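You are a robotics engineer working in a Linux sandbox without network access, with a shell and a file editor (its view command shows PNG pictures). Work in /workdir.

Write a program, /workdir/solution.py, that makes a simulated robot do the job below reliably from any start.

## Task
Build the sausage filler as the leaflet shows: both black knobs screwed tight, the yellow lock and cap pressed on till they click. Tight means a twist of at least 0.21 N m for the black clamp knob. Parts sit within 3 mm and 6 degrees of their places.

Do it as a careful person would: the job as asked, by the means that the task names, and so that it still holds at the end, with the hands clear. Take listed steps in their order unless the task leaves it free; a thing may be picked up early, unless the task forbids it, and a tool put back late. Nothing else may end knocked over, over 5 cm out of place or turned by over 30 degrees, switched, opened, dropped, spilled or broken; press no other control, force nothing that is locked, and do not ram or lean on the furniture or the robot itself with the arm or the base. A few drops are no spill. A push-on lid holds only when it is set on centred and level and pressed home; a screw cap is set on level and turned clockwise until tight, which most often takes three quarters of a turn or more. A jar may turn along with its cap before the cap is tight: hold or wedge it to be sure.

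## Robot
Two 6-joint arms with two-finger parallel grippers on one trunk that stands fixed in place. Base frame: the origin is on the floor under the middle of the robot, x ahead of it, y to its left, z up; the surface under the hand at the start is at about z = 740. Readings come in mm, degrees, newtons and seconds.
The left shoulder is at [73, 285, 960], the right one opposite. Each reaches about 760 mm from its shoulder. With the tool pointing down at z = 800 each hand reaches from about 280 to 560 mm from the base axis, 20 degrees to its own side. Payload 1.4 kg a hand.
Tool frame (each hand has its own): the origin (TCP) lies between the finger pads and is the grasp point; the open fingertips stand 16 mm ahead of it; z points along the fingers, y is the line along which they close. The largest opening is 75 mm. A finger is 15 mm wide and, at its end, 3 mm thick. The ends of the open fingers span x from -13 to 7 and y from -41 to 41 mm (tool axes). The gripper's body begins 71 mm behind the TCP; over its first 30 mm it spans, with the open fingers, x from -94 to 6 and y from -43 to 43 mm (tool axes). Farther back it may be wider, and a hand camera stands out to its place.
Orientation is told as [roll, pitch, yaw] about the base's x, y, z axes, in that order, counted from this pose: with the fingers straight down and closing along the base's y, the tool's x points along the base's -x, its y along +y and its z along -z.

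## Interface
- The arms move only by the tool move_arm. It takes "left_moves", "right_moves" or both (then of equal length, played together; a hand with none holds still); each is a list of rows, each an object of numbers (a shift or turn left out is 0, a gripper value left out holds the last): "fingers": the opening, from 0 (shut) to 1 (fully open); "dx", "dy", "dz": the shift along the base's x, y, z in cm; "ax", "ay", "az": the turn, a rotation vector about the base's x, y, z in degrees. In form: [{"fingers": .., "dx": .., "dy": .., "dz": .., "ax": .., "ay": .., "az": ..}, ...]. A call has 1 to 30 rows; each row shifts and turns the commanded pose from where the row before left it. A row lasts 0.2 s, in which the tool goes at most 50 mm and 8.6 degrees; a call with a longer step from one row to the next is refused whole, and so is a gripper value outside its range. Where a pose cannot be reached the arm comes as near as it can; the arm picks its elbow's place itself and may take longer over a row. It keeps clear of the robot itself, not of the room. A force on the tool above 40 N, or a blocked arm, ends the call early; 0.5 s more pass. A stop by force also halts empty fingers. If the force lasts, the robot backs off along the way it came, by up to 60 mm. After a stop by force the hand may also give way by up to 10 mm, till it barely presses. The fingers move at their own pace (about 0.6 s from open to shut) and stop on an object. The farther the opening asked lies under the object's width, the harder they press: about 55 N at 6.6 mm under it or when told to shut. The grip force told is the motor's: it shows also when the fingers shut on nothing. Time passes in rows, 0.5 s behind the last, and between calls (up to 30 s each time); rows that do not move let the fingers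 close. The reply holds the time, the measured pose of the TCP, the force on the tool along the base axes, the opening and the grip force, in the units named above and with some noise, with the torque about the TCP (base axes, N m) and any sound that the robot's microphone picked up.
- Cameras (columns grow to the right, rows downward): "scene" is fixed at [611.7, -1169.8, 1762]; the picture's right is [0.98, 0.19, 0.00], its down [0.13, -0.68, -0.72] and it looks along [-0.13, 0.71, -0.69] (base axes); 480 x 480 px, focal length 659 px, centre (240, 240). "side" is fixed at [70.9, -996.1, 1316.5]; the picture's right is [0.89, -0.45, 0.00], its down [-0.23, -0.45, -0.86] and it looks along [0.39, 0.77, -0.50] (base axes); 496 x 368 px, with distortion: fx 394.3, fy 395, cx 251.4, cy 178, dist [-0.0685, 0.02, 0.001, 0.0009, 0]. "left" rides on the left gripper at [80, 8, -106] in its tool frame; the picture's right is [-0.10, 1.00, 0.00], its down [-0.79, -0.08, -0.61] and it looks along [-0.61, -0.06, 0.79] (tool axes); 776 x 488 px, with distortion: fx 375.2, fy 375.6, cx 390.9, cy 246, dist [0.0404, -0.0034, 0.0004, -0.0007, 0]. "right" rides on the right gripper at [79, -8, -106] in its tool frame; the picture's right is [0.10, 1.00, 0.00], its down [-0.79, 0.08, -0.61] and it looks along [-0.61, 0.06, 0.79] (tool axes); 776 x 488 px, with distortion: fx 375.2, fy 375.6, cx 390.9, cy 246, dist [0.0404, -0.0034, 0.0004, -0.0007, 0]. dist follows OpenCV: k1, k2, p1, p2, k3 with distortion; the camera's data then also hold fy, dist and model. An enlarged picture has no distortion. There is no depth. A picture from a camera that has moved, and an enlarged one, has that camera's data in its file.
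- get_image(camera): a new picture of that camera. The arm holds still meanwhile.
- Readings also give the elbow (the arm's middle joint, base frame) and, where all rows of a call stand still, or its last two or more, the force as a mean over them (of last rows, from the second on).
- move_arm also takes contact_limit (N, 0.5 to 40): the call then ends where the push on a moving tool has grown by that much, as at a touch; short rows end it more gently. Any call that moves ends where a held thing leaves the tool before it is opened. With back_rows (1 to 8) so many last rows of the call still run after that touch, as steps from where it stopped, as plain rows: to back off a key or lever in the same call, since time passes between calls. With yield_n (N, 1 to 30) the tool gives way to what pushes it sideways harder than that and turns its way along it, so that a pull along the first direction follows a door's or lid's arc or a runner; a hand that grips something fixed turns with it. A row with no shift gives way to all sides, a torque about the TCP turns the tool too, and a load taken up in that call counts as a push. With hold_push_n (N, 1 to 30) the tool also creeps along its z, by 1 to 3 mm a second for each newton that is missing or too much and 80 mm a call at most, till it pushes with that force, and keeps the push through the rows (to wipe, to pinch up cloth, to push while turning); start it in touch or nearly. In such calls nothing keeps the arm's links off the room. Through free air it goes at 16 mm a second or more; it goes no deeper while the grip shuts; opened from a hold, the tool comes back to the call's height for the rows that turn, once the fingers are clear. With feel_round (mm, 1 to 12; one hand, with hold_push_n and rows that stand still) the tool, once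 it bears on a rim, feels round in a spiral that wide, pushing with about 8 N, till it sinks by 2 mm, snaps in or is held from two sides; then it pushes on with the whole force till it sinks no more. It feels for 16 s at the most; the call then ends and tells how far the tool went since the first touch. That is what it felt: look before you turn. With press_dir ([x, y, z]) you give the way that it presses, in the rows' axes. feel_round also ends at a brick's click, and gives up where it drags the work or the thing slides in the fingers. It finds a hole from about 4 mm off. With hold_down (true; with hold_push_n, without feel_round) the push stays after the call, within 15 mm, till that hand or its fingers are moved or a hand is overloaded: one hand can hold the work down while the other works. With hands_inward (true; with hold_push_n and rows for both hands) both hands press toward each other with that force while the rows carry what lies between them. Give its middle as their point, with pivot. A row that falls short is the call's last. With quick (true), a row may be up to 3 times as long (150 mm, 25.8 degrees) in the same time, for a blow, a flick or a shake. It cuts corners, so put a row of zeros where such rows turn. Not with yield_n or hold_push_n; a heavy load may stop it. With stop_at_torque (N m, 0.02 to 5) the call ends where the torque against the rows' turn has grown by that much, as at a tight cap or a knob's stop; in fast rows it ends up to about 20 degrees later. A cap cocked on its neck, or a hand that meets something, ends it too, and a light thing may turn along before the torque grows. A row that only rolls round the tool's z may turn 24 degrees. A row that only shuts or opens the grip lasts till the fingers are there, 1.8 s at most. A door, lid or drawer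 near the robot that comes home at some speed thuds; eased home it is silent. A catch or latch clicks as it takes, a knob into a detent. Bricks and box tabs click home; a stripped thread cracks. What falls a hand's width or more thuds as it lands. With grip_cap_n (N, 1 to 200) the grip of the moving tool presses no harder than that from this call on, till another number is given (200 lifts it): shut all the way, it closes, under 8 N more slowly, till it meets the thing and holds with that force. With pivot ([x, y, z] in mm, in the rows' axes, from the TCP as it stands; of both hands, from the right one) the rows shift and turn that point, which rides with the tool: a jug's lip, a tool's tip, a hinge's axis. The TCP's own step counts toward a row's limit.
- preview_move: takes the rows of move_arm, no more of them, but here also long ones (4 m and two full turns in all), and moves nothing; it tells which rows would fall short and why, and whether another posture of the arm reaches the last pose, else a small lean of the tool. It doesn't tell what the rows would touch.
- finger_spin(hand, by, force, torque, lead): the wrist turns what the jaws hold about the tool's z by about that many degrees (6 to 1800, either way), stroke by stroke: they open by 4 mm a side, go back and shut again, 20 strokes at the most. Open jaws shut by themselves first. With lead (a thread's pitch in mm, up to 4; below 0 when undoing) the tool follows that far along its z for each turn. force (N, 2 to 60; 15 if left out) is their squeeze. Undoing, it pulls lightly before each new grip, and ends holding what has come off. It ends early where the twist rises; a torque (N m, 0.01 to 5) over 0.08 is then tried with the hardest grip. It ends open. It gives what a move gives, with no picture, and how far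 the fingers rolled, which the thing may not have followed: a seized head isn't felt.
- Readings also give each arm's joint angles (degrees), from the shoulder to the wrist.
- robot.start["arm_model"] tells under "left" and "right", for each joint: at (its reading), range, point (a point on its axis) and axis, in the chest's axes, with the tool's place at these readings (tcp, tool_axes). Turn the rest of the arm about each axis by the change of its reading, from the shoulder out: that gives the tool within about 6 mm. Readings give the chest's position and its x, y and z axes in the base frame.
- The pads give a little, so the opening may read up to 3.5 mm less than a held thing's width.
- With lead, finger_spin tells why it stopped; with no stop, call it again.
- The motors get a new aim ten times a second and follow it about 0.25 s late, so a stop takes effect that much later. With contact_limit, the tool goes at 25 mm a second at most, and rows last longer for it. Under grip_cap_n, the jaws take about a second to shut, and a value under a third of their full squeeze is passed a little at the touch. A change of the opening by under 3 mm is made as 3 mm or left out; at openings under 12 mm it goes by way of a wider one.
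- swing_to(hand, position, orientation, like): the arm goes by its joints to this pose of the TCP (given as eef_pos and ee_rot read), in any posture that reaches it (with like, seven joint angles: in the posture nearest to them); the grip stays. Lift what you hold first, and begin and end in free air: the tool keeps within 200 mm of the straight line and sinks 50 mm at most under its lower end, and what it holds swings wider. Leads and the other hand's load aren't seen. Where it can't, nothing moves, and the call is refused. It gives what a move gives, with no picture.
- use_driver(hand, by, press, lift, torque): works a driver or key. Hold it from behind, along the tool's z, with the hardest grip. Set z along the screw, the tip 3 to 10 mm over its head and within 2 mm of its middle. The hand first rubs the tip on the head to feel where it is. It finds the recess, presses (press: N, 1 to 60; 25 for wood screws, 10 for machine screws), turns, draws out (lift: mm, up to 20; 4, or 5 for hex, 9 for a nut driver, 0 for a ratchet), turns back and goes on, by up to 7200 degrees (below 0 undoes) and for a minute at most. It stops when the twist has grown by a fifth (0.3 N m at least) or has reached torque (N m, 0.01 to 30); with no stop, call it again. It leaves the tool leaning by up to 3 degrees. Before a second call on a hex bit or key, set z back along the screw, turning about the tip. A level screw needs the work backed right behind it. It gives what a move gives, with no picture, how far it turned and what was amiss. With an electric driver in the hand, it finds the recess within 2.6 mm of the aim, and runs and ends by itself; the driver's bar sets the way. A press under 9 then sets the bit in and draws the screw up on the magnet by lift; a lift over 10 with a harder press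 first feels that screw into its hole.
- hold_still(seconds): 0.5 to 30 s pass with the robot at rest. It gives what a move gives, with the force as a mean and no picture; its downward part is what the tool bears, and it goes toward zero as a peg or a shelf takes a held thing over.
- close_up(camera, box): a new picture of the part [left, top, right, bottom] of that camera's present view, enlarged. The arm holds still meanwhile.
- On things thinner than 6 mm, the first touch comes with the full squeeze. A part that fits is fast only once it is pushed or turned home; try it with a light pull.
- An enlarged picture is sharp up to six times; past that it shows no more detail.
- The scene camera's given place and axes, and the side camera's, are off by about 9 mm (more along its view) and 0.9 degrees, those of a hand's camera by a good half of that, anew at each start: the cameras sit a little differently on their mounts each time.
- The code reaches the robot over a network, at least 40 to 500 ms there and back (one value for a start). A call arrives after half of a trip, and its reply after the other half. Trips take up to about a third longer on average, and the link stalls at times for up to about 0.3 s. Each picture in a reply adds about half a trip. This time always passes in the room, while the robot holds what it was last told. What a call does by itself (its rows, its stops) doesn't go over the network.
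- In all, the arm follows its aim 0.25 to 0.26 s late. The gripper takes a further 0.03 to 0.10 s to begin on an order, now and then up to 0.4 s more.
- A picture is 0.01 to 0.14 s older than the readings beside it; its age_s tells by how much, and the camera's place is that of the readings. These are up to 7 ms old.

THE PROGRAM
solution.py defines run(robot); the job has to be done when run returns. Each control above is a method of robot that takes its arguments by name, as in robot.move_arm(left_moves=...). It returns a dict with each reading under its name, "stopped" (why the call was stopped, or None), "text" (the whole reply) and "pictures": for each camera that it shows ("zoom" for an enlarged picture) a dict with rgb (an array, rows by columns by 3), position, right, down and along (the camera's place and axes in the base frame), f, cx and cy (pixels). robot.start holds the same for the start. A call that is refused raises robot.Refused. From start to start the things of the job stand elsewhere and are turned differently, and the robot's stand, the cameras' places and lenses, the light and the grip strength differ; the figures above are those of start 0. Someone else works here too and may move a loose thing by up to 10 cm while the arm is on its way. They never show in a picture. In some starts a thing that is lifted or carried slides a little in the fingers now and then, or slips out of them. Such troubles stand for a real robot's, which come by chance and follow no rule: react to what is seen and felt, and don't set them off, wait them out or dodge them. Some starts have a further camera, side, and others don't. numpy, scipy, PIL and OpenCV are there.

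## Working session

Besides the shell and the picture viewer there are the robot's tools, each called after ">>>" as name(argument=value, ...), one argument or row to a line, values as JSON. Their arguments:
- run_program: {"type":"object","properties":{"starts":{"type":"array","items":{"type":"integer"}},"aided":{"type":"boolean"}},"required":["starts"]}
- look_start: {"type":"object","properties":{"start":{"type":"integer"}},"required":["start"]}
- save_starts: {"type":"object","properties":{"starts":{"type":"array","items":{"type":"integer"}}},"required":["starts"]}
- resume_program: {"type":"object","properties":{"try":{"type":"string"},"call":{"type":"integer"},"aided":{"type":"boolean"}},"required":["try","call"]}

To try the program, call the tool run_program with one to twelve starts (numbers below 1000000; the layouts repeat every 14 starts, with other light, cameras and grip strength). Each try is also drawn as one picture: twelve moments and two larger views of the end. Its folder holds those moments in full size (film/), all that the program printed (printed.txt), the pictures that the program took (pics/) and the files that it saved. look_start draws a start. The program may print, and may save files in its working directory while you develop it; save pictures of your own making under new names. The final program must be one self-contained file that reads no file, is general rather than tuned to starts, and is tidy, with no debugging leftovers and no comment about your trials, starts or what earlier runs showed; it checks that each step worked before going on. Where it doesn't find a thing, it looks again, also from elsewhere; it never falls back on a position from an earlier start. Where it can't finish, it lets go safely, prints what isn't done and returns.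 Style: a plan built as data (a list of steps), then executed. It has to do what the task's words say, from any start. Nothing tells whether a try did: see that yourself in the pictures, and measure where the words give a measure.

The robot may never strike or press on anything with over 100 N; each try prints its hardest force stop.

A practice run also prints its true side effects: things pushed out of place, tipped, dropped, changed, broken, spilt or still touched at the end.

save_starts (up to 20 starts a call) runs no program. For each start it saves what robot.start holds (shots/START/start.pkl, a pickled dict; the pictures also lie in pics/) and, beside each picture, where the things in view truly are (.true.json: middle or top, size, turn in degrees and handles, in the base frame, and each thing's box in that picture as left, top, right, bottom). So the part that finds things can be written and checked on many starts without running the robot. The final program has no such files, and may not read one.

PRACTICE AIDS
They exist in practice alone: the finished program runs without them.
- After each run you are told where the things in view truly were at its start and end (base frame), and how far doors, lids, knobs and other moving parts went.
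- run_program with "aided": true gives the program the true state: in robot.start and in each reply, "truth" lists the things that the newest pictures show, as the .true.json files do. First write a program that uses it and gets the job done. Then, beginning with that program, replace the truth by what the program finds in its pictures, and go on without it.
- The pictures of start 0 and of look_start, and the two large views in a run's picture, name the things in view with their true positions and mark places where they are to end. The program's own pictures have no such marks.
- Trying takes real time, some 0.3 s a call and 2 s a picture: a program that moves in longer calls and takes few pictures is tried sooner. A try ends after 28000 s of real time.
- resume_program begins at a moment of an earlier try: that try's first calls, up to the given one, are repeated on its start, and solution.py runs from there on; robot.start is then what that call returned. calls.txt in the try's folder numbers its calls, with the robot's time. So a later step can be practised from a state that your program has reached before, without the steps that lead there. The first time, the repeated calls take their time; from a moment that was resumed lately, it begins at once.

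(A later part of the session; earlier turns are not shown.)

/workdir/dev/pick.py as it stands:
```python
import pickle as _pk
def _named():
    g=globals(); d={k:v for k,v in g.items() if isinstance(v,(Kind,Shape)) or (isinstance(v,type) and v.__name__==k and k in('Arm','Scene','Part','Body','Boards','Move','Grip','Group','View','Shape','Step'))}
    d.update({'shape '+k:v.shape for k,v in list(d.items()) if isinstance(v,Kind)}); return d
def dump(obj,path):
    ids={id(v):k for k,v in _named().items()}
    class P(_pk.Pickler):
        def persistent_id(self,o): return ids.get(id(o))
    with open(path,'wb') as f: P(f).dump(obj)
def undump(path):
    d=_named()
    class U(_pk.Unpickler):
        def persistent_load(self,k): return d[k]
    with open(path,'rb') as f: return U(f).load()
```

```bash
cd /workdir && cat src/c_parts.py src/n_plan.py
```

```text
# ---------------------------------------------------------------- the things

ROD_X, ROD_RADIUS, ROD_TOP = 72.1, 3.95, 203.0
CUP_FLOOR, CUP_TOP, SOCKET_TOP = 55.1, 67.0, 59.6
SLOT_BACK, SLOT_FRONT = -56.1, -61.8
NOZZLE_SEAT, LOCK_SEAT = shift(0, -56.5, 34) @ turn("x", 90), shift(0, -58.95, SOCKET_TOP)
KNOB_SEATS, CAP_SEAT = (shift(ROD_X, 0, 183), shift(-ROD_X, 0, 183)), shift(z=226)
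NOZZLE_LYING, PISTON_FALLEN = shift(0, 42, 18.1) @ turn("x", 96.6), turn("y", 103.1)


def mirrored(side, low, high):
    xs = sorted((side * low[0], side * high[0]))
    return Block((xs[0], *low[1:]), (xs[1], *high[1:]))


def base_shape(rough=False):
    """The base about its cup's axis, the socket towards -y. The rough one has only the edges that red borders on."""
    solids = [Block((-94.3, -69.3, 5), (94.3, 59.3, 11.4)), Tube(51, 12, CUP_FLOOR), Tube(51, CUP_FLOOR, 65, 45.8),
              Tube(51, 65, CUP_TOP, 47.5), Block((-25.8, SLOT_BACK, 12), (25.8, -44, SOCKET_TOP))]
    edges = [circle(51.05, CUP_TOP), circle(47.5, CUP_TOP), circle(13.8, CUP_FLOOR, count=36),
             line((-18.6, SLOT_BACK, SOCKET_TOP), (18.6, SLOT_BACK, SOCKET_TOP), 10)]
    walls = [(0, 0, 15, 60, 51.05, 51.05)]
    for s in (1, -1):
        solids += [mirrored(s, (18.6, -65.9, 12), (25.8, SLOT_BACK, SOCKET_TOP)),
                   mirrored(s, (12, -65.9, 12), (18.6, SLOT_FRONT, SOCKET_TOP)),
                   Tube(ROD_RADIUS, 12, ROD_TOP - 1, at=(s * ROD_X, 0)),
                   Tube(7.6, 12, 19, at=(s * ROD_X, 0)), Tube(7.6, 164, 171, at=(s * ROD_X, 0))]
        edges += [line((s * x, -65.9, 15), (s * x, -65.9, 50), 10) for x in (25.85, 11.95)]
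        corners = [(11.95, -65.9), (11.95, SLOT_FRONT), (18.6, SLOT_FRONT), (18.6, SLOT_BACK)]
        edges += [line((s * a[0], a[1], SOCKET_TOP), (s * b[0], b[1], SOCKET_TOP)) for a, b in zip(corners, corners[1:])]
        edges.append(circle(2.9, ROD_TOP, (s * ROD_X, 0), 16))
        walls += [(s * ROD_X, 0, 25, 160, ROD_RADIUS, ROD_RADIUS), (s * ROD_X, 0, 175, 202, ROD_RADIUS, ROD_RADIUS)]
    corners = [(-1, -1), (1, -1), (1, 1), (-1, 1)]
    for a, b in zip(corners, corners[1:] + corners[:1]):
        inward = -np.r_[np.add(a, b), 0]
        edges += [line((94.5 * a[0], 64.5 * a[1] - 5.05, z), (94.5 * b[0], 64.5 * b[1] - 5.05, z), 24, facing)
                  for z, facing in ((11.5, inward), (5.0, -inward))]
    return Shape(solids, edges[2:3] + edges[-8:]) if rough else Shape(solids, edges, walls)


def finger_shape():
    """One finger in the tool's axes, its pad on y = 0, as the hand's camera sees its outline."""
    outer = [(6.05, 3.09, 15), (6.4, 7.64, -11.36), (6.96, 25.3, -54.36)]
    lower = [(5.04, 0.07, 16), (-4.76, 0.07, 16), (-17.28, 0.07, 2.03), (-38.97, 1.5, -22.06)]
    edges = [line(a, b, 14) for a, b in zip(outer, outer[1:])] + [line((6.05, 0.3, 16), (6.05, 2, 16))]
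    edges += [line(a, b, 10, (0, -1, 0)) for a, b in zip(lower, lower[1:])]
    return Shape([Block((0, 3, -40), (1, 4, -39))], edges)


def nozzle_shape():
    """The nozzle along z from the back of its flange; y points up."""
    edges = [circle(8.15, 90), circle(6.1, 90)] + [line((x, 17.4, 0), (x, 17.4, 4.8)) for x in (-17.7, 17.7)]
    edges += [rectangle(17.7, 17.3, z) for z in (0, 4.8)]
    solids = [slab(17.5, 17.1, 0.2, 4.6), Tube(10.4, 4.6, 22), Tube(9.2, 22, 46), Tube(8, 46, 90)]
    return Shape(solids, edges, [(0, 0, 4.8, 18, 10.55, 10.55), (0, 0, 18, 73, 10.55, 8.15), (0, 0, 73, 90, 8.15, 8.15)])


def lock_shape():
    edges = [rectangle(20, 6.45, 0), rectangle(20, 6.45, 18.05), rectangle(18, 4.45, 20.05), uprights(20, 6.45, 0, 18),
             rectangle(17.65, 2.5, -6.05), rectangle(16.65, 1.5, -7.05), uprights(17.65, 2.5, -6, 0)]
    return Shape([slab(19.8, 6.25, 0.2, 18), slab(18, 4.45, 18, 19.9), slab(17.45, 2.3, -6.1, 0.2)], edges)


def washer_shape():
    return Shape([Tube(11.9, 0, 3.9, 4.55)], [circle(r, z) for r in (12, 4.45) for z in (0, 3.9)])


def knob_shape():
    edges = [circle(15.05, 4.1), circle(15.05, 16.9), circle(4.28, 16.9), *(circle(r, 0, facing=-UP) for r in (10, 4.28))]
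    return Shape([Tube(14.95, 4.1, 16.9, 4.38), Tube(9.9, 0, 4.1, 4.38)], edges, [(0, 0, 4.1, 16.9, 15.05, 15.05)])


def knob_ends():
    """The knob with all the faint edges that tell its ends apart."""
    solids = [Tube(14.95, 4.1, 16.9, 4.38), Tube(10.35, 1.1, 4.1, 4.38), Tube(10.35, 0, 1.1, 5.3)]
    hoops = (15.05, 4.1), (15.05, 16.9), (4.28, 16.9), (10.45, 4.1), (10.45, 0), (5.2, 0), (4.28, 1)
    return Shape(solids, [circle(*hoop) for hoop in hoops], [(0, 0, 4.1, 16.9, 15.05, 15.05), (0, 0, 0, 4.1, 10.45, 10.45)])


def seal_shape():
    return Shape([Tube(44.7, 1, 3.2, 28.1), Tube(43.9, 0, 3.9, 28.1)], [circle(44.85, 3.3), circle(45, 1), circle(28, 4), circle(28, 0.1)])


def barrel_shape():
    edges = [circle(45.05, 108.9, count=30), circle(41.95, 110.1), circle(45.05, 1)]
    return Shape([Tube(44.9, 0, 109, 42.05), Tube(44.2, 109, 110, 42.05)], edges, [(0, 0, 3, 107, 45.05, 45.05)])


def piston_shape(whole=True):
    """The piston, or only its spindle's square end and pin."""
    solids = [Tube(5.8, 24, 153), slab(4.25, 4.25, 153, 168), Tube(3.3, 168, 178.5)]
    edges = [circle(2.4, 179.2, count=12), rectangle(4.46, 4.46, 167.9), rectangle(3.46, 3.46, 168.9),
             uprights(4.46, 4.46, 154, 167.9, 8 if whole else 20)]
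    walls = [(0, 0, 169, 178, 3.45, 3.45)]
    if whole:
        solids += [Tube(41.2, 0, 14.9), Tube(13.8, 15, 24.9)]
        edges += [circle(41.35, 15), circle(41.35, 1.3), circle(14, 25, count=30)]
        walls.append((0, 0, 27, 150, 5.95, 5.95))
    return Shape(solids, edges, walls)


def bridge_shape():
    edges = [rectangle(88, 21.9, 0), rectangle(88, 21.9, 9.6), uprights(88, 21.9, 0, 9.6), circle(7.64, 9.6)]
    return Shape([slab(87.9, 21.8, 0, 9.5)], edges + [circle(4.67, 9.6, (x, 0)) for x in (-ROD_X, ROD_X)])


def wheel_shape():
    solids = [Tube(44.3, 0, 12, 35.5), Tube(42.3, 12, 13.9, 35.5), slab(10.7, 10.7, 0, 13.7),
              slab(35.5, 3.3, 2, 7.2), slab(3.3, 35.5, 2, 7.2)]
    edges = [circle(r, z, count=48) for r, z in ((44.4, 2), (44.4, 11.9), (42.4, 14), (35.4, 14), (35.4, 0.3))]
    edges += [rectangle(10.8, 10.8, 13.8), rectangle(4.92, 4.92, 13.8)]
    for angle, y in itertools.product((0, 90, 180, 270), (-3.4, 3.4)):
        edges.append(line(*carry(turn("z", angle), [(10.8, y, 7.3), (35.4, y, 7.3)])))
    return Shape(solids, edges)


def cap_shape():
    edges = [circle(9, 0), circle(9, 15), circle(3.5, 0, facing=-UP)]
    return Shape([Tube(8.9, 0, 15), Tube(4, 15, 16.8)], edges, [(0, 0, 0, 15, 9, 9)])


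def cap_ends():
    """The cap with all the faint edges that tell its ends apart."""
    solids = [Tube(8.9, 1.2, 15, 4), Tube(8.9, 0, 1.2, 5.1), Tube(7.4, 15, 16), Tube(6.2, 16, 16.9)]
    hoops = (9, 0), (9, 15), (6.3, 17), (5, 0), (3.9, 1.1)
    return Shape(solids, [circle(*hoop) for hoop in hoops], [(0, 0, 0, 15, 9, 9), (0, 0, 15, 17, 9, 6.3)])


BASE, ROUGH_BASE, SPINDLE_END, FINGER = base_shape(), base_shape(True), piston_shape(False), finger_shape()
SEAL_BOARD = Shape([slab(50, 50, 0, 8)], [rectangle(50, 50, 8)])
BRIDGE_REST = Shape([slab(75, 28, 0, 8)] + [Block((x - 3, -28, 8), (x + 3, 28, 15.8)) for x in (-48, 48)])
LEAFLET = Shape([Block((0, -210, 0), (195, 210, 265), [(-2, 0, 1, 0)])])
BLADE = Shape([Block((-60, -0.6, -11), (7.2, 9, 16.8), [(0, 1, 0.172, 6.5), (-1, 0, 0.92, 20.2)]),
               Block((-96, -0.6, -75), (7.2, 27, -11), [(0, 1, 0.41, 3.9), (-1, 0, 0.92, 20.2)])])
PALM = Shape([Block((-96, -46, -130), (9, 46, -62))])
HOUSING = Shape([Block((-99, -49, -108), (12, 49, -66)), Block((-84, -40, -225), (-4, 40, -108)),
                 Block((-4, -16, -130), (66, 16, -96)), Block((64, -22, -124), (96, 22, -90), [(0.8, 0, 0.6, 13)])])
STAND = Shape([Block((120, -465, 828), (163, 465, 897))])
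PAD = np.array([(6.2, -60), (6.2, 16), (-4.8, 16), (-74.7, -60)])


# ---------------------------------------------------------------- ways to hold them

@dataclass
class Grip:
    """The tool's pose on a part, and the fingers' gap on it and on the way to it.

    A rough grip only moves a part about. A grip that comes in askew turns the part square as the fingers shut.
    """
    tool: np.ndarray
    width: float
    opening: float
    cost: float = 0.0
    rough: bool = False
    skew: np.ndarray = None

    @property
    def approach(self):
        return self.tool if self.skew is None else self.skew @ self.tool


def pinch(point, heading, tilt, depth):
    """The tool's pose with the point in the middle of the pads and the fingertips that far below it."""
    corners = carry(hand_at((0, 0, 0), 0, tilt), np.c_[PAD[:, 0], np.zeros(4), PAD[:, 1]])
    low = int(corners[:, 2].argmin())
    level = corners[low, 2] + depth
    sides = [np.interp(level, side[:, 2], side[:, 0]) for side in (corners[low::-1], corners[low:])]
    return shift(*point) @ turn("z", heading) @ hand_at((-np.mean(sides), 0, -level), 0, tilt)


TILTS = (-24, -12, 0, 10, 18, 26, 34, 41, 47, 53)


def pinches(points, headings, depth, width, opening, cost=0.0, rough=False, frame=np.eye(4), tilts=TILTS):
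    return [Grip(frame @ pinch(point, heading, tilt, depth), width, opening, cost + (abs(tilt - 8) / 35) ** 2, rough)
            for point, heading, tilt in itertools.product(points, headings, tilts)]


def leaning(grips, angle):
    """Rough grips that lean to either side about the lower fingertip, for parts that lie close to something tall."""
    found = []
    for grip, side in itertools.product(grips, (1, -1)):
        tip = grip.tool @ shift(0, side * (grip.width / 2 + 4), 16)
        tool = tip @ turn("x", side * angle) @ inverse(tip) @ grip.tool
        depth = (inverse(grip.tool) @ tool)[2, 3]
        found.append(Grip(grip.tool @ shift(z=depth), grip.width, grip.width + 12, grip.cost + 3, True,
                          tool @ shift(z=-depth) @ inverse(grip.tool)))
    return found


def askew(grips, axis, angles, opening):
    """Grips that come in turned about an upright axis, by these angles to either side."""
    return [replace(grip, opening=opening, cost=grip.cost + abs(angle) / 12, skew=axis @ turn("z", angle) @ inverse(axis))
            for grip in grips for angle in (*np.negative(angles), *angles)]


def disc_grips(height, depth, width, opening, lean):
    """Grips across a small round part, and rough ones from all other sides for turning it back after a fall."""
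    grips, middle = pinches([(0, 0, height)], (0,), depth, width, opening), (0, 0, min(height, 8.5))
    turning = [Grip(hand_at(middle, 0, tilt) @ shift(0.5, 0, -10.5), width, opening, 4, True) for tilt in range(60, 325, 8)]
    return grips + leaning(grips[1:3], lean) + turning


def nozzle_grips():
    """Grips on the tube that keep clear of the flange and the table, and rough ones: askew, or on the flange's edges."""
    grips, lying, flange = [], turn("x", -90) @ turn("z", -90), slab(17.8, 18, 0, 4.8)
    for along, roll in itertools.product((19, 27, 36, 46), (0, -15, 15, -30, 30)):
        cost = abs(along - 24) / 30 + abs(roll) / 25
        grips += pinches([(along, 0, 0)], (0, 180), 10.5, 20, 38, cost, frame=turn("z", roll) @ lying)
    rim = np.vstack([np.linspace(a, b, 30) for a, b in zip(PAD, PAD[1:])])
    shut, wide = (np.vstack([np.insert(rim, 1, y, axis=1) for y in (-half, half)]) for half in (12, 22))
    grips = [grip for grip in grips if flange.distance(carry(grip.tool, shut)).min() > 2.5
             and carry(NOZZLE_LYING @ grip.tool, wide)[:, 2].min() > -2.5]
    grips += askew(pinches([(46, 0, 0)], (0, 180), 8.5, 20, 38, 6, True, lying, TILTS[6:] + (60,)), lying @ shift(46), (18, 36), 62)
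    return grips + pinches([(2.4, 0, 4)], (0, 180), 10, 35.6, 52, 2, True, lying, TILTS + (60,))


def lock_grips():
    lying, tilts = turn("x", -90), (-31, -26, 28, 36, 42, 47, 53)
    ends = pinches([(0, -13, 0)], (90, -90), 5.6, 40, 56, frame=lying, tilts=tilts)
    rough = (pinches([(0, -10, 0)], (90, -90), 5.6, 40, 56, 0.2, True, lying)
             + pinches([(0, -6.5, 0)], (0, 180), 5.6, 27, 44, 0.5, True, lying))
    return ends + rough + leaning([grip for k, grip in enumerate(rough) if k % len(TILTS) < 3], 9)


def piston_grips():
    """Grips on the spindle, and rough ones for a toppled piston, also on its disc: the square ones stand it up again."""
    floor, middle = inverse(PISTON_FALLEN), shift(z=7.5)
    square = [Grip(hand_at((0, 0, height), 0, tilt) @ shift(3, 0, -5), 13, 40, 4 + height / 100, True)
              for height, tilt in itertools.product((104, 126), (86, 94, 102))]
    lying = pinches(carry(PISTON_FALLEN, [(0, 0, 80), (0, 0, 115)]), (0, 180), 10, 13, 40, 9, True, floor)
    disc = pinches([(0, 0, 32)], (90, -90), 9, 15, 50, 9, True, middle @ turn("y", -90), TILTS + (62,))
    disc += askew(disc, middle @ floor, (15, 30), 50)
    return pinches([(0, 0, 128)], range(0, 90, 15), 14, 13, 56, tilts=TILTS[3:] + (62, 70, 78)) + square + lying + disc


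def bridge_grips():
    """Grips across the bridge, also askew, and rough, shallow ones for when it lies on a long edge."""
    grips, shallow = pinches([(x, 0, 5) for x in (0, -15, 15)], (0,), 6.5, 44, 62), pinches([(0, 0, 7)], (0,), 4, 44, 56, 3, True)
    return grips + askew(grips[:len(TILTS)], FLAT, (14, 25, 34), 75) + shallow + leaning(shallow, 10)


def spins(count):
    return np.array([turn("z", angle) for angle in np.arange(count) * 360 / count])


def slanting(angle):
    """Turns that tilt a thing by that angle, to all sides."""
    return tuple(spin @ turn("x", angle) @ inverse(spin) for spin in spins(8))


@dataclass(eq=False)
class Kind:
    """A kind of part: how it looks, how it lies on the table, which turns leave it the same, how to hold it.

    It may be perched on a rest at some height, or have fallen over by one of some angles, with its ends much alike.
    A flat one may come to lie propped on something, at one of some slants.
    """
    name: str
    shape: Shape
    hue: str
    lying: np.ndarray
    yaws: np.ndarray
    symmetry: np.ndarray
    grips: list
    weight: float
    count: int = 1
    perch: float = 0.0
    falls: tuple = ()
    ends: Shape = None
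    slants: tuple = ()

    @property
    def centre(self):
        return self.shape.skin.mean(0)

    @property
    def small(self):
        return self.shape.reach < 30

    def grounded(self, at):
        return shift(z=-carry(at, self.shape.skin)[:, 2].min()) @ at

    def tipped(self, angle):
        """Its pose on the floor when it is tipped by that angle."""
        return self.grounded(turn("y", angle) @ shift(z=-self.centre[2]))


ROUND, FLAT = spins(24), np.eye(4)
NOZZLE = Kind("nozzle", nozzle_shape(), "white", NOZZLE_LYING, spins(30), spins(1), nozzle_grips(), 0.3)
LOCK = Kind("yellow lock", lock_shape(), "yellow", shift(0, 6.5, 6.45) @ turn("x", 90), spins(24), spins(2),
            lock_grips(), 0.1)
RING = Kind("blue ring", seal_shape(), "blue", FLAT, spins(1), ROUND,
            pinches([(0, 36.5, 2), (0, -36.5, 2)], (0,), 4.2, 18, 32), 0.2, perch=14, slants=slanting(13))
BARREL = Kind("barrel", barrel_shape(), "white", FLAT, spins(1), ROUND,
              pinches([(0, 43.5, 101), (0, -43.5, 101)], (0,), 10, 3, 24, tilts=TILTS + (61,)), 2.0, falls=(90,))
PISTON = Kind("piston", piston_shape(), "white", FLAT, spins(1), spins(4), piston_grips(), 2.0, falls=(lean(PISTON_FALLEN),))
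BRIDGE = Kind("red bridge", bridge_shape(), "red", FLAT, spins(48)[:24], spins(2), bridge_grips(), 1.0,
              perch=16, slants=(*slanting(30)[::4], *slanting(6)[2::4]))
WASHER = Kind("washer", washer_shape(), "white", FLAT, spins(1), ROUND, disc_grips(2.2, 2.2, 24, 38, 4.5), 0.0, 2,
              falls=(90, 68, 45, 21))
KNOB = Kind("black knob", knob_shape(), "black", FLAT, spins(1), ROUND, disc_grips(10.5, 7.5, 30, 46, 16), 0.2, 2,
            falls=(90, 180), ends=knob_ends())
WHEEL = Kind("hand wheel", wheel_shape(), "black", FLAT, spins(24)[:6], spins(4),
             pinches([(0, 0, 11.3)], (0,), 3.6, 21.6, 36)
             + [Grip(turn("z", 45) @ grip.tool, 9, 24, grip.cost + 1.5)
                for grip in pinches([(0, 40, 8), (0, -40, 8)], (0,), 6, 9, 24)], 0.6, slants=slanting(13))
CAP = Kind("yellow cap", cap_shape(), "yellow", FLAT, spins(1), ROUND, disc_grips(9, 6.5, 18, 34, 16), 0.0,
           falls=(90, 180), ends=cap_ends())
KINDS = (BRIDGE, RING, WHEEL, BARREL, PISTON, LOCK, KNOB, CAP, NOZZLE, WASHER)


# ---------------------------------------------------------------- the plan

@dataclass(eq=False)
class Step:
    """A step of the leaflet: a part and its seat on the base.

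    Heights over the seat: where the part has to find its way into an opening (which a host may have), where it
    stops till it is pressed or screwed home, and how far it drops when the fingers cannot follow it down.
    """
    action: str
    kind: Kind = None
    seat: np.ndarray = None
    entries: tuple = ()
    hosts: tuple = ()
    stop: float = 0.0
    drop: float = 0.0

    def __str__(self):
        return self.action.replace("_", " ") + (f" ({self.kind.name})" if self.kind else "")

    @property
    def release(self):
        return max(self.stop + self.drop, 2.5)


PLAN = [
    Step("survey"),
    Step("place_base"),
    Step("clear_bench"),
    Step("fit_part", NOZZLE, NOZZLE_SEAT, (44,)),
    Step("fit_part", LOCK, LOCK_SEAT, (7,), stop=2.0),
    Step("press", LOCK, LOCK_SEAT),
    Step("fit_part", RING, shift(z=CUP_FLOOR), (15.5,), drop=15.5),
    Step("fit_part", BARREL, shift(z=CUP_FLOOR + 4), (8,)),
    Step("fit_part", PISTON, shift(z=CUP_FLOOR + 4), (110,), (BARREL,)),
    Step("fit_part", BRIDGE, shift(z=169.2), (69, 43, 34), (PISTON, PISTON)),
    Step("fit_part", WASHER, shift(ROD_X, 0, 179), (24,)),
    Step("fit_part", WASHER, shift(-ROD_X, 0, 179), (24,)),
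    Step("fit_part", KNOB, KNOB_SEATS[0], (20,), stop=8.0),
    Step("tighten", KNOB, KNOB_SEATS[0]),
    Step("fit_part", KNOB, KNOB_SEATS[1], (20,), stop=8.0),
    Step("tighten", KNOB, KNOB_SEATS[1]),
    Step("fit_part", WHEEL, shift(z=212), (26, 14), (PISTON, PISTON)),
    Step("fit_part", CAP, CAP_SEAT, (12,), (PISTON,), 3.0),
    Step("press", CAP, CAP_SEAT),
    Step("rest"),
]


def run(robot):
    builder = Builder(robot)
    for k, step in enumerate(PLAN):
        if not builder.do(step):
            builder.give_up()
            print("Not done:", ", ".join(map(str, PLAN[k:])))
            return
    print("The sausage filler is built.")
```

```bash
cd /workdir && cat dev/harness.py 2>/dev/null | head -150; ls dev; cat dev/mk.sh; head -40 runs/054_start75/log.txt
```

```text
# ================================================================ dev harness
import os, pickle, time, sys, traceback
exec(open('/workdir/dev/pick.py').read())
np.set_printoptions(precision=1, suppress=True, linewidth=200)
LOG = open('log.txt', 'w'); DEPTH = [0]; SPY = [None]
NAMES = {'nozzle': 'filling nozzle', 'yellow lock': 'yellow nozzle lock', 'blue ring': 'blue sealing ring', 'barrel': 'filler barrel',
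         'piston': 'piston', 'red bridge': 'red bridge', 'washer': 'nylon washer', 'black knob': 'black clamp knob',
         'hand wheel': 'hand wheel', 'yellow cap': 'yellow spindle cap'}


def log(*a):
    s = SPY[0]
    print('%4d %6.1f %s%s' % (s.n, s.clock, ' ' * DEPTH[0], ' '.join('%.2f' % x if isinstance(x, float) else str(x) for x in a)), file=LOG, flush=True)


class Spy:
    def __init__(self, robot, n):
        self.Refused = robot.Refused
        self._r, self.start, self.n, self.clock, self.truth, self.replies = robot, robot.start, n, robot.start.get('clock', 0.0), None, open('replies.txt', 'w')

    def watch(self):
        seen = vars(self).setdefault('seen', {})
        for t in self.truth or []:
            old = seen.get(t['name'])
            if old is not None and norm(np.subtract(old, t['centre'])[:2]) > 15 and t['name'] not in ('nylon washer', 'black clamp knob') and max(old[2], t['centre'][2]) - min(old[2], t['centre'][2]) < 3 and abs(old[2] - seen.get('z' + t['name'])) < 3:
                log('MOVED', t['name'], old, t['centre'])
            seen[t['name']] = t['centre']; seen.setdefault('z' + t['name'], t['centre'][2])

    def __getattr__(self, name):
        f = getattr(self._r, name)

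        def g(**kw):
            r = f(**kw); self.n += 1; self.clock = r.get('clock', self.clock); self.truth = r.get('truth', self.truth); self.watch()
            if 'left_force' in r:
                opts = {k: v for k, v in kw.items() if 'moves' not in k}
                print(self.n, name, opts, r['text'].split('truth')[0][:1500], file=self.replies, flush=True)
                extra = [l for l in r['text'].split('\n') if l and not l.startswith(('left_', 'right_', 'clock', 'chest', 'truth')) and 'joints allow' not in l and not l.startswith('stops so far')]
                if r['stopped'] or name != 'move_arm' or set(opts) or extra:
                    log('!', name, opts, ' / '.join(extra)[:400])
            return r
        return g


def true_of(name, near=None):
    c = [t for t in (SPY[0].truth or []) if t['name'] == name]
    return c and min(c, key=lambda t: 0 if near is None else norm(np.array(t['centre']) - near))


def true_base():
    t = true_of('sausage filler base')
    return t and shift(*t['centre'][:2], TABLE) @ turn('z', t['yaw']) @ shift(0, 5)


def tell(self, part):
    """estimate against truth, absolute and relative to the base"""
    t, b = true_of(NAMES[part.kind.name], part.middle), true_base()
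    if not t: return 'no truth'
    s = 'err %s' % (part.middle - t['centre'])
    if b is not None and len(b):
        s += ' on base est %s true %s' % (carry(inverse(self.scene.base.at), part.middle), carry(inverse(b), t['centre']))
    return s + ' tilt %.1f/%s yaw %.1f/%.1f' % (lean(part.at), t.get('tilt'), bearing(part.at[:, 0]), t['yaw'])


def rel(self, part):
    t, b = true_of(NAMES[part.kind.name], part.middle), true_base()
    if not t or not len(b): return 'no truth'
    e = carry(inverse(self.scene.base.at), part.middle); u = carry(inverse(b), t['centre'])
    return 'true %s relerr %s base %s tilt %.1f/%s yaw %.1f/%.0f' % (u, e - u, between(b, self.scene.base.at)[[0, 1, 2, 5]], lean(part.at), t.get('tilt'), bearing((inverse(self.scene.base.at) @ part.at)[:, 0]), wrap(t['yaw'] - bearing(b[:, 0])))


def snap(tag, view, bodies, others=()):
    cv2.imwrite('ov/%04d_%s.jpg' % (SPY[0].n, tag), drawn_on(view, bodies, others))


def drawn_on(view, bodies, others):
    im = np.clip((np.exp(view.tone) - 25) * 1.2, 0, 255).astype(np.uint8)
    for b in bodies:
        t = Trace(view, b, (*bodies, *others))
        for u, v in t.project()[1] if len(t.contours) else ():
            cv2.circle(im, (int(u * 16), int(v * 16)), 16, (0, 255, 0), -1, cv2.LINE_AA, 4)
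    os.makedirs('ov', exist_ok=True)
    return im[::-1, ::-1, ::-1]


def brief(x):
    if isinstance(x, Arm): return x.name
    if isinstance(x, Part): return x.kind.name
    if isinstance(x, Step): return '%s %s' % (x.action, x.kind and x.kind.name)
    if isinstance(x, Move): return 'Move(%s tilt %.0f->%.0f cost %.1f%s)' % (x.arm.name, 180 - lean(x.source @ x.grip.tool), 180 - lean(x.goal @ x.grip.tool), x.cost, ' rough' * x.grip.rough)
    if isinstance(x, np.ndarray): return str(x[:3, 3]) if x.shape == (4, 4) else str(x) if x.size < 8 else '.'
    if isinstance(x, (list, dict, Grip)): return '.'
    return '%.2f' % x if isinstance(x, float) else str(x)[:60]


def trace(name, after=None, quiet=False):
    if not hasattr(Builder, name): return
    f = getattr(Builder, name)

    def g(self, *a, **k):
        head = ' '.join([name, *map(brief, a), *('%s=%s' % (n, brief(v)) for n, v in k.items())])
        if not quiet: log(head)
        DEPTH[0] += 1
        try: r = f(self, *a, **k)
        finally: DEPTH[0] -= 1
        try: more = after(self, *a) if after else ''
        except Exception as e: more = 'TRACE ' + repr(e)
        if quiet or after: log(head if quiet else '=' + name, '->', brief(r), more)
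        return r
    setattr(Builder, name, g)


_fit = fit
LAST = {}


def fit(views, bodies, others=(), reaches=(3, 1.5, 0.7)):
    r = _fit(views, bodies, others, reaches); LAST['fit'] = (views, bodies, others, r); return r


_refit = refit


def refit(views, body, others, *a, **k):
    r = _refit(views, body, others, *a, **k); LAST['fit'] = (views, [body], others, [r]); return r


def shown(tag):
    views, bodies, others, r = LAST['fit']; snap(tag, views[-1], bodies, others); return 'sup %.2f/%d' % r[0]


def state(arm): return 'q %s F %s' % (arm.joints.round(), arm.force.round())
def moved(self, arm, tool, *_): return 'miss %s F %s' % (between(arm.tool, tool), arm.force.round())


def base_err(self):
    b = true_base()
    return 'base err %s' % between(b, self.scene.base.at) if b is not None and len(b) else ''


_learn = Arm.learn
LAG = open('lag.txt', 'w')


def learn(self):
    print(SPY[0].n, self.side, 0 if self.held is None else self.held.kind.weight, *np.r_[self.reading, self.aim - self.reading, self.push, self.driven, (self.lag_terms(self.joints, self.driven) * self.lag).sum(-1), self.moved].round(3), file=LAG, flush=True)
    _learn(self)


basefit.py
cal011.pkl
cal012.pkl
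cams006.pkl
cams006b.pkl
cases.py
diag.py
dims.py
e1.py
e10.py
e11.py
e2.py
e3.py
e4.py
e5.py
e6.py
e7.py
e8.py
e9.py
fall.py
fingerfit.py
fkerr.py
fkerr2.py
frames.py
harness.py
kin.py
lagshow.py
layouts.pkl
lg.sh
lib0.py
mk.sh
mock.py
off.py
pick.py
plain.py
replay.py
scene0.pkl
scene1.pkl
scene10.pkl
scene11.pkl
scene12.pkl
scene13.pkl
scene2.pkl
scene3.pkl
scene4.pkl
scene5.pkl
scene6.pkl
scene61.pkl
scene7.pkl
scene8.pkl
scene9.pkl
sceneb0.pkl
sceneb1.pkl
sceneb10.pkl
sceneb11.pkl
sceneb12.pkl
sceneb13.pkl
sceneb2.pkl
sceneb3.pkl
sceneb4.pkl
sceneb5.pkl
sceneb6.pkl
sceneb7.pkl
sceneb8.pkl
sceneb9.pkl
sight012.pkl
sub.py
surv.py
t1.py
t10.py
t11.py
t12.py
t13.py
t14.py
t15.py
t2.py
t3.py
t4.py
t5.py
t6.py
t7.py
t8.py
t9.py
t_meet.py
top.py
traces.py
x1.py
x2.py
x3.py
x4.py
x5.py
x6.py
x7.py
x8.py
x9.py
#!/bin/bash
# mk.sh [-q] args...: mock on two cores
cd /workdir; export OMP_NUM_THREADS=1 OPENBLAS_NUM_THREADS=1; F=""; if [ "$1" = -q ]; then F=-q; shift; fi
printf '%s\n' "$@" | xargs -P 2 -I{} python3 dev/mock.py $F {} 2>&1 | sort -n -s
   0    0.0 do survey None
   0    0.0  survey survey None
  56  135.0   look_round
  78  201.5   =look_round -> None base err [-1.7  2.5  0.   0.   0.   1. ] at [539.7 207.8] yaw -136 lacks ['washer']
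  78  201.5   look_round
 100  265.4   =look_round -> None base err [23.1 11.9  0.   0.   0.   1.7] at [564.5 217.3] yaw -135 lacks ['washer']
 100  265.4 #### checkpoint before step 1 cpu 90
 100  265.4 do place_base None
 100  265.4  place_base place_base None
 100  265.4   park barrel .
 100  265.4    take barrel Move(left tilt 18->18 cost 2.1)
 103  301.2      ! swing_to {'hand': 'left', 'position': [449.34853140588194, 332.8593004235956, 876.3336754818481], 'orientation': [-1.3556445843624234, -16.846287179417885, -1.7817948931473155], 'like': [-5.5084067552585605, 23.637549043196362, 0.0, 99.26782749354886, 40.54193015107937, 86.54689798136481, -6.988508357878021]} 
 103  301.2     drive left [-6.  23.4 98.4 40.8 87.9 -5.7] -> True q [-6. 23. 99. 40. 88. -6.] F [-1.  1.  2.]
 104  301.2     sight left barrel 16 -> True sup 0.94/133 err [1.3 2.1 0.2] on base est [ -39.7 -195.4   55.2] true [ -56.6 -188.8   55. ] tilt 0.0/0 yaw -0.0/-108.0
 105  304.1     glide left [451.1 340.6 864.3] -> True miss [ 1.  -0.2 -0.1  0.4 -0.2 -0.1] F [ 0. -1.  2.]
 106  304.1     sight left barrel 5 -> True sup 0.95/135 err [1.4 2.8 0.3] on base est [ -40.3 -195.9   55.3] true [ -56.6 -188.8   55. ] tilt 0.1/0 yaw -0.1/-108.0
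 106  304.1     grasp left barrel . 40.00
 106  304.1      settle left [451.2 341.3 864.3] [0. 0. 0.] 2.00 2 -> None miss [ 1.1  0.8  0.   0.3 -0.2 -0.1] F [ 0. -1.  2.]
 107  307.0      glide left [451.2 341.3 848.3] 6 -> True miss [ 0.1 -1.  -0.8 -0.1 -0.1 -0.2] F [-0. -0.  3.]
 107  307.0      settle left [451.2 341.3 848.3] [0. 0. 0.] 2.20 3 -> None miss [ 0.1 -1.  -0.8 -0.1 -0.1 -0.2] F [-0. -0.  3.]
 110  311.0      sight_held left 6 -> True sup 0.87/118 open 3.5 err [1.4 2.5 1.2] tilt 0.8
 110  311.0    =take -> True opening 3.5
 110  311.0    lay_down Move(left tilt 18->18 cost 2.1) [ -4.2 -43.5 108.1]
 112  316.2      ! swing_to {'hand': 'left', 'position': [471.0613182569321, 548.8062880627805, 894.6526615496166], 'orientation': [0.682896516480581, -19.609330488149915, 2.9465586988789747], 'like': [-31.80314170366218, 41.032300976023656, 0.0, 67.86071833906249, 53.459208756560415, 81.28502406536317, -27.383146472908564]} 
 112  316.2     drive left [-31.5  41.9  69.3  53.   82.3 -24.6] -> True q [-32.  41.  69.  53.  82. -25.] F [-10.  -7.  -5.]
 114  321.2      glide left [464.3 546.2 851.5] free=False -> True miss [ 0.8 -0.8  0.7  0.2 -0.1 -0.1] F [2. 1. 6.]
 116  326.0     let_go left . 40.00 -> None 
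 117  326.0     sight left barrel 16 -> True sup 0.85/131 err [-0.5  3.4  2.8] on base est [-191.3 -334.2   57.8] true [-204.5 -329.8   55. ] tilt 0.0/0 yaw 4.8/-103.0
 117  326.0   pull left . Draw(rod=np.float64(-1.0), poses=array([[[ -0.7,   0.7,   0.
 120  333.3     ! swing_to {'hand': 'left', 'position': [562.696282002477, 266.1771917216574, 837.160033276441], 'orientation': [1.145582287183692, -55.003524682624196, -5.680220978988076], 'like': [3.81686094383177, 30.185303661871536, 0.0, 118.21415476771644, -23.410114023477483, 89.61903060830839, -1.0685827001177015]} 
 120  333.3    drive left [  3.3  29.7 117.2 -22.4  89.8   0.2] -> True q [  3.  30. 118. -23.  90.   0.] F [ 0. -0.  3.]
 121  337.2    glide left [620.8 267.7 851.6] 8 -> True miss [ 7.1 -3.6 -0.9  0.6 -1.4  0.2] F [-19.   1.   4.]
 123  342.2    glide left [589.2 316.5 851.6] 7 free=False force=[-4.3  6.7  0. ] -> True miss [ -4.8 -17.9  -7.6   1.5   2.3  -3.5] F [ 10. -10.  -0.]
 124  345.4    glide left [557.8 365.5 851.6] 7 free=False force=[-2.6  4.1  0. ] -> True miss [-14.4   0.5 -10.9   2.2   4.2  -0.7] F [14. -8. -6.]
 125  349.2    glide left [526.6 414.7 851.6] 7 free=False force=[-3.7  5.8  0. ] -> True miss [ -9.9  -8.7 -10.    0.1   3.6  -1.3] F [14. -9. -5.]
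 126  352.8    glide left [495.5 464.1 851.6] 7 free=False force=[-3.4  5.4  0. ] -> True miss [-12.7   3.5 -10.1  -0.6   3.4   1.8] F [ 13. -10.  -5.]
 127  355.4    glide left [495.5 464.1 851.6] 7 free=False force=[-4.8  7.5  0. ] -> True miss [ -1.4 -19.1  -9.2  -1.2   2.5  -2. ] F [12. -8. -3.]
 128  357.1    glide left [496.9 483.1 860.8] free=False -> True miss [-2.9  7.2 -0.2  0.3  0.3  0.9] F [10.  4. -1.]
 130  363.2    glide left [450.1 453.2 858.3] 8 -> True miss [ 0.  -0.5  0.6 -0.  -0.1 -0.2] F [ 6.  2. -2.]
 133  371.6      ! swing_to {'hand': 'left', 'position': [361.5360804580364, 347.52845521845813, 1007.5111267235122], 'orientation': [3.9673827025495387, -21.429993281893363, 11.97312574198828], 'like': [-6.454017934828842, -2.411164946931737, 0.0, 100.85966966775607, 60.568958840729096, 95.96514824453847, 5.164518299277509]} 
```

```bash
cd /workdir && grep -h -A14 "take barrel" runs/04[0-9]*/log.txt runs/05*/log.txt 2>/dev/null | grep -o "=take -> True opening [0-9.]*" | awk '{print $5}' | sort -n | uniq -c | tr '\n' ' '; echo; grep -h "sight_held" runs/0[45]*/log.txt | grep -o "open [0-9.]*" | awk '$2<6{print $2}' | sort -n | uniq -c | tr '\n' ' '; echo; grep -n "opening\|fingers" dev/mock.py | head -20; grep -n "def fingers" -A16 src/i_rig.py; diff /tmp/src_bak13/m_skills.py src/m_skills.py
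```

```text
      1 3.0       8 3.4      11 3.5      11 3.6       9 3.7       5 3.8       3 3.9       1 4.0       1 4.1       4 4.2       1 4.5       1 4.6       1 4.8       4 5.0       1 5.1 
      1 3.0       3 3.2       3 3.3      23 3.4      39 3.5      30 3.6      30 3.7      12 3.8       5 3.9       1 4.0       6 4.1      10 4.2       4 4.3       4 4.5       8 4.6       2 4.8       1 4.9      17 5.0       4 5.1 
21:    def fingers(s,arm,gap,**o):
22:        s.rows+=6; arm.opening=gap if s.width is None else s.width; s.width=None; return True
47:        f=s.rig.fingers; g=move.grip
48:        def fingers(arm,gap,**o):
49:            if gap==0 or (g.opening<g.width and gap==g.width+12): s.rig.width=g.width-1.5
51:        s.spread(move.arm,g.opening); s.rig.fingers=fingers
53:        finally: del s.rig.fingers
64:        f=s.rig.fingers; knob=s.scene.part_on(step.seat)
68:        def fingers(arm,gap,**o):
71:        s.rig.fingers=fingers
73:        finally: del s.rig.fingers
106:    for a in arms: a.held=None; a.astray=False; a.opening=0; a.lag=USUAL_LAG.copy(); B.rig.put(a,rest_posture(a))
59:    def fingers(self, arm, gap, **options):
60-        row = {"fingers": float(np.clip(gap / WIDEST, 0, 1))}
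61-        return self.call("move_arm", [arm], **{arm.name + "_moves": [row]}, **options)
62-
63-    def picture(self, arm, points=None):
64-        """A picture of the hand's camera, enlarged as far as it still holds these points."""
65-        zoom = 1.0
66-        if points is not None:
67-            local = carry(inverse(arm.tool @ arm.mount), points)
68-            focal, centre, size = arm.lens
69-            pixels = (local[:, :2] / np.maximum(local[:, 2:], 20) * focal + centre).clip(0, size)
70-            zoom = min(5.0, (size / (np.ptp(pixels, axis=0) + 30)).min())
71-        if zoom < 1.25:
72-            picture = self.robot.get_image(camera=arm.name)["pictures"][arm.name]
73-        else:
74-            half = size / zoom / 2
75-            middle = ((pixels.min(0) + pixels.max(0)) / 2).clip(half, size - half)
60,61c60
<     leaning_poses = [part.at @ spin @ turn("x", 6) @ inverse(spin) for spin in spins(8)]
<     refit(views, far, others, 26, [former, *swings @ former, *swings @ part.at, *slid, *leaning_poses])
---
>     refit(views, far, others, 26, [former, *swings @ former, *swings @ part.at, *slid, *part.at @ slanting(6)])
66c65,68
<     """Fits of a small part to a view as if it were tipped otherwise: the support of its edges, their number, its pose."""
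---
>     """Fits of a part to a view as if it lay slanting or tipped otherwise: the support of its edges, their number, its pose."""
>     if part.kind.slants:
>         body = Body(part.shape, part.at, (5, 5, 5, 6, 6, 8))
>         yield *refit([view], body, others, reach, part.at @ slanting(7)[::2]), body.at
68,69c70,72
<     for angle in (0, *part.kind.falls):
<         found = max(angle, lean(part.at)) > 4 and scan(view, part.shape, mask, on_side(part.kind, angle), part.middle[:2], reach, 1)
---
>     for angle in (0, *part.kind.falls) if part.kind.small and part.kind.falls else ():
>         stances = on_side(part.kind, angle)
>         found = max(angle, lean(part.at)) > 4 and scan(view, part.shape, mask, stances, part.middle[:2], reach + 12, 1)
103c106
<     return abs(arm.opening - grip.width + 1.5) < 4
---
>     return arm.opening > 1.5 and abs(arm.opening - grip.width + 1.5) < 4
299,300c302,303
<         if part.kind.small and part.kind.falls and (reach > 10 or support < 0.6):
<             other = max(other_stances(view, part, others, reach + 12), key=lambda fitted: evidence(*fitted), default=(0, 0))
---
>         if (support < 0.7 or lean(part.at) > 3) if part.kind.slants else (support < 0.6 or reach > 10):
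>             other = max(other_stances(view, part, others, reach), key=lambda fitted: evidence(*fitted), default=(0, 0))
396a400,402
>             return False
>         if part is not arm.held and part.kind.small and part.kind.falls and all(
>                 coloured(view, hue_mask(view, part.kind.hue), part.kind, seen.at, [work, *others]) < 0.3 for view in views):
```

```bash
cd /workdir && sed -i 's/s.rig.width=g.width-1.5/s.rig.width=max(g.width-1.5,3.4)/' dev/mock.py && for s in 71 73 78 81; do echo "== $s"; cat runs/055_start$s/printed.txt | cut -c1-220 | head -70; done; cat dev/plain.py; cat /tmp/r3.py
```

```text
== 71
167 the red bridge was propped.
 seen [(0, [651, -189, 761])] true [(8, [653, -187, 757])]
203 the red bridge is not where it was.
 seen [(0, [584, -248, 745])] true [(0, [583, -246, 745])]
held red bridge from lean 0 
=> red bridge OK 111
276 the blue ring was propped.
 seen [(1, [523, 421, 758])] true [(12, [521, 416, 753])]
314 the blue ring is not where it was.
 seen [(1, [523, 421, 758])] true [(12, [521, 416, 753])]
350 the blue ring is not where it was.
 seen [(1, [523, 421, 758])] true [(12, [521, 416, 753])]
384 the blue ring is not where it was.
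=> blue ring LOST 129
410 the hand wheel was propped.
 seen [(15, [400, -161, 757])] true [(13, [398, -163, 761])]
held hand wheel from lean 15 
458 the left hand cannot reach there.
469 the hand wheel is not where it was.
 seen [(14, [403, -168, 757])] true [(13, [404, -169, 757])]
held hand wheel from lean 14 
=> hand wheel OK 127
forced nozzle skew 36 lean 97
no forced move piston
no forced move piston
held piston from lean 0 
=> piston OK 24
calls 619 clock 1251 cpu 146
== 73
92 the red bridge was propped.
 seen [] true [(23, [486, -402, 753])]
 seen [] true [(23, [486, -402, 753])]
 seen [] true [(23, [486, -402, 753])]
 seen [] true [(23, [486, -402, 753])]
238 the red bridge is not to be seen.
 seen [] true [(23, [486, -402, 753])]
 seen [] true [(23, [486, -402, 753])]
 seen [] true [(23, [486, -402, 753])]
 seen [] true [(23, [486, -402, 753])]
377 the red bridge is not to be seen.
 seen [] true [(23, [486, -402, 753])]
 seen [] true [(23, [486, -402, 753])]
 seen [] true [(23, [486, -402, 753])]
492 the barrel is not where it was.
=> red bridge LOST 420
520 the blue ring was propped.
 seen [(1, [379, 253, 760])] true [(11, [377, 252, 753])]
held blue ring from lean 11 
=> blue ring OK 75
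595 the hand wheel was propped.
 seen [(0, [444, -4, 747])] true [(6, [442, -5, 751])]
held hand wheel from lean 0 
=> hand wheel OK 72
forced nozzle skew 36 lean 97
no forced move piston
no forced move piston
held piston from lean 0 
=> piston OK 22
calls 736 clock 1532 cpu 349
== 78
161 the red bridge was propped.
 seen [] true [(23, [456, -321, 753])]
 seen [] true [(23, [456, -321, 753])]
 seen [] true [(23, [456, -321, 753])]
 seen [] true [(23, [456, -321, 753])]
312 the red bridge is not to be seen.
 seen [] true [(23, [456, -321, 753])]
 seen [] true [(23, [456, -321, 753])]
 seen [] true [(23, [456, -321, 753])]
 seen [] true [(23, [456, -321, 753])]
452 the red bridge is not to be seen.
 seen [] true [(23, [456, -321, 753])]
 seen [] true [(23, [456, -321, 753])]
 seen [] true [(23, [456, -321, 753])]
 seen [] true [(23, [456, -321, 753])]
595 the red bridge is not to be seen.
=> red bridge LOST 451
616 the blue ring was propped.
 seen [(15, [387, 359, 752])] true [(15, [388, 359, 754])]
held blue ring from lean 15 
=> blue ring OK 66
684 the hand wheel was propped.
 seen [(12, [295, -258, 757])] true [(11, [296, -257, 755])]
held hand wheel from lean 12 
=> hand wheel OK 69
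forced nozzle skew 36 lean 97
no forced move piston
no forced move piston
held piston from lean 0 
=> piston OK 23
calls 822 clock 1629 cpu 339
== 81
128 the red bridge was propped.
 seen [(0, [377, -428, 745])] true [(0, [375, -424, 745])]
held red bridge from lean 0 
=> red bridge OK 87
220 the blue ring was propped.
 seen [(12, [466, 125, 752])] true [(11, [469, 122, 751])]
held blue ring from lean 12 
=> blue ring OK 70
281 the hand wheel has slipped from the fingers.
 seen [(0, [518, -596, 747])] true [(0, [516, -591, 747])]
held hand wheel from lean 0 
=> hand wheel OK 61
forced nozzle skew 36 lean 97
no forced move piston
no forced move piston
393 the piston has slipped from the fingers
 seen [(0, [462, -10, 829])] true [(0, [462, -10, 829])]
held piston from lean 0 
=> piston OK 26
calls 451 clock 920 cpu 93
# rebuilds calibration and sweeps of a plain-build run from its pictures
exec(open('/workdir/dev/cases.py').read())
def calls_of(run): return [(int(l.split()[0]), l.split()[-1]) for l in open(run + '/calls.txt') if l[0].isdigit()]
def sweeps_of(run):
    C = calls_of(run); s = ''.join({'move_arm': 'm', 'get_image': 'g', 'close_up': 'c'}.get(k, 's') for _, k in C); st = stems_of(run)
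    out = []
    for m in re.finditer('(m+gg){7,}', s):
        g = [C[k][0] for k in range(*m.span()) if s[k] == 'g'][-14:]
        out.append((g[0], [st[c] for c in g]))
    return out
def shots_from(arms, stems):
    shots = []
    for k, f in enumerate(stems):
        p = loadpic(f); arm = arms[k % 2]; arm.held = None; arm.locate(camera_pose(p) @ inverse(arm.told_mount), True); shots.append((arm, arm.sensed, p))
    return shots
def rebuild(name):
    run = '/workdir/runs/' + name; cache = '/tmp/plain_%s.pkl' % name
    if os.path.exists(cache): return undump(cache)
    start = pickle.load(open('/workdir/shots/%s/start.pkl' % name.split('start')[1], 'rb')); arms = [Arm(n, start) for n in ('left', 'right')]
    st = stems_of(run); calls = sorted(st); first, stems = sweeps_of(run)[0]
    early = [st[c] for c in calls if c < first]
    for k, arm in enumerate(arms): fit_mount(arm, [loadpic(f) for f in early[k::2]]); arm.opening = 0.0
    shots = shots_from(arms, stems); spot = spot_base(shots)[:2, 3]; sightings = []; good = {a: 0 for a in arms}
    for c in [c for c in calls if c > first][14:]:
        p = loadpic(st[c]); best = None
        arm = arms[good[arms[0]] >= 4 or (good[arms[1]] > 0)]
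        for a in (arm, arms[1]):
            q = solve(a.side, camera_pose(p) @ inverse(a.told_mount))
            if np.isfinite(q).all() and np.abs(between(chain(a.side, q)[0] @ a.told_mount, camera_pose(p))).max() < .5 and headroom(q) > 5: arm = a; break
        arm.locate(camera_pose(p) @ inverse(arm.told_mount), True); support, camera = sight_base(arm.view(p), spot)
        if support > 0.74: sightings.append((arm, arm.sensed, camera)); good[arm] += 1
        if good[arms[1]] >= 4 or len(sightings) >= 8 or c > first + 60: break
    base = calibrate(arms, sightings); dump((arms, base), cache); return arms, base
exec(open('/workdir/dev/plain.py').read())
run='/workdir/runs/054_start70'; sw=dict(sweeps_of(run))
arms,S=undump('/tmp/prop_1195.pkl'); shots=shots_from(arms,sw[1197]); views=[view_of(s) for s in shots]; ims=[]
for kind in (RING,BRIDGE):
    p=S.lying(kind)[0]; V=sorted((v for v in views if v.sees(p.skin[:100],S.bodies(p)).mean()>.6),key=lambda v:norm(v.eye-p.middle))[:4]
    for v in V:
        b=Body(p.shape,p.at,(5,5,5,6,6,8)); r=refit([v],b,S.bodies(p),12,p.at@slanting(7)[::2]); print(kind.name,'d %.0f'%norm(v.eye-p.middle),sups([r]),'lean %.0f'%lean(b.at),b.middle,'low %.1f'%(b.skin[:,2].min()-TABLE))
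        px=v.project(p.middle)[0].astype(int); im=np.pad(overlay(v,[b],S.bodies(p),1,False),((130,130),(130,130),(0,0)))[px[1]+10:px[1]+250,px[0]+10:px[0]+250]; ims.append(cv2.resize(im,(320,320),interpolation=cv2.INTER_CUBIC)[::-1,::-1])
sheet(ims,4)
p=S.lying(BRIDGE)[0]; print('rest',S.rests[BRIDGE].middle,bearing(S.rests[BRIDGE].at[:,0]),'leaflet gap',S.leaflet.distance(p.skin).min())
for a in arms:
    a.opening=0
    C=hold_costs(a,[g.approach for g in BRIDGE.grips],p.at@BRIDGE.symmetry,HOVER); ok=np.argwhere(np.isfinite(C)); print(a.name,len(ok),'of',C.size)
    from collections import Counter; why=Counter()
    for i,k in ok:
        g=BRIDGE.grips[i]; src=p.at@BRIDGE.symmetry[k]
        why[(g.rough,g.skew is not None,tuple(n for n,o in (('table',None),('self',p),('leaf',S.leaflet),('rest',S.rests[BRIDGE]),('boards',S.boards),*((q.kind.name,q) for q in S.loose if q is not p)) if (not has_room(a,src@g.approach,g.opening,HOVER,[o] if o else [])) and (o is None or has_room(a,src@g.approach,g.opening,HOVER,[]))))]+=1
    for k,v in why.items(): print('  ',k,v)
```

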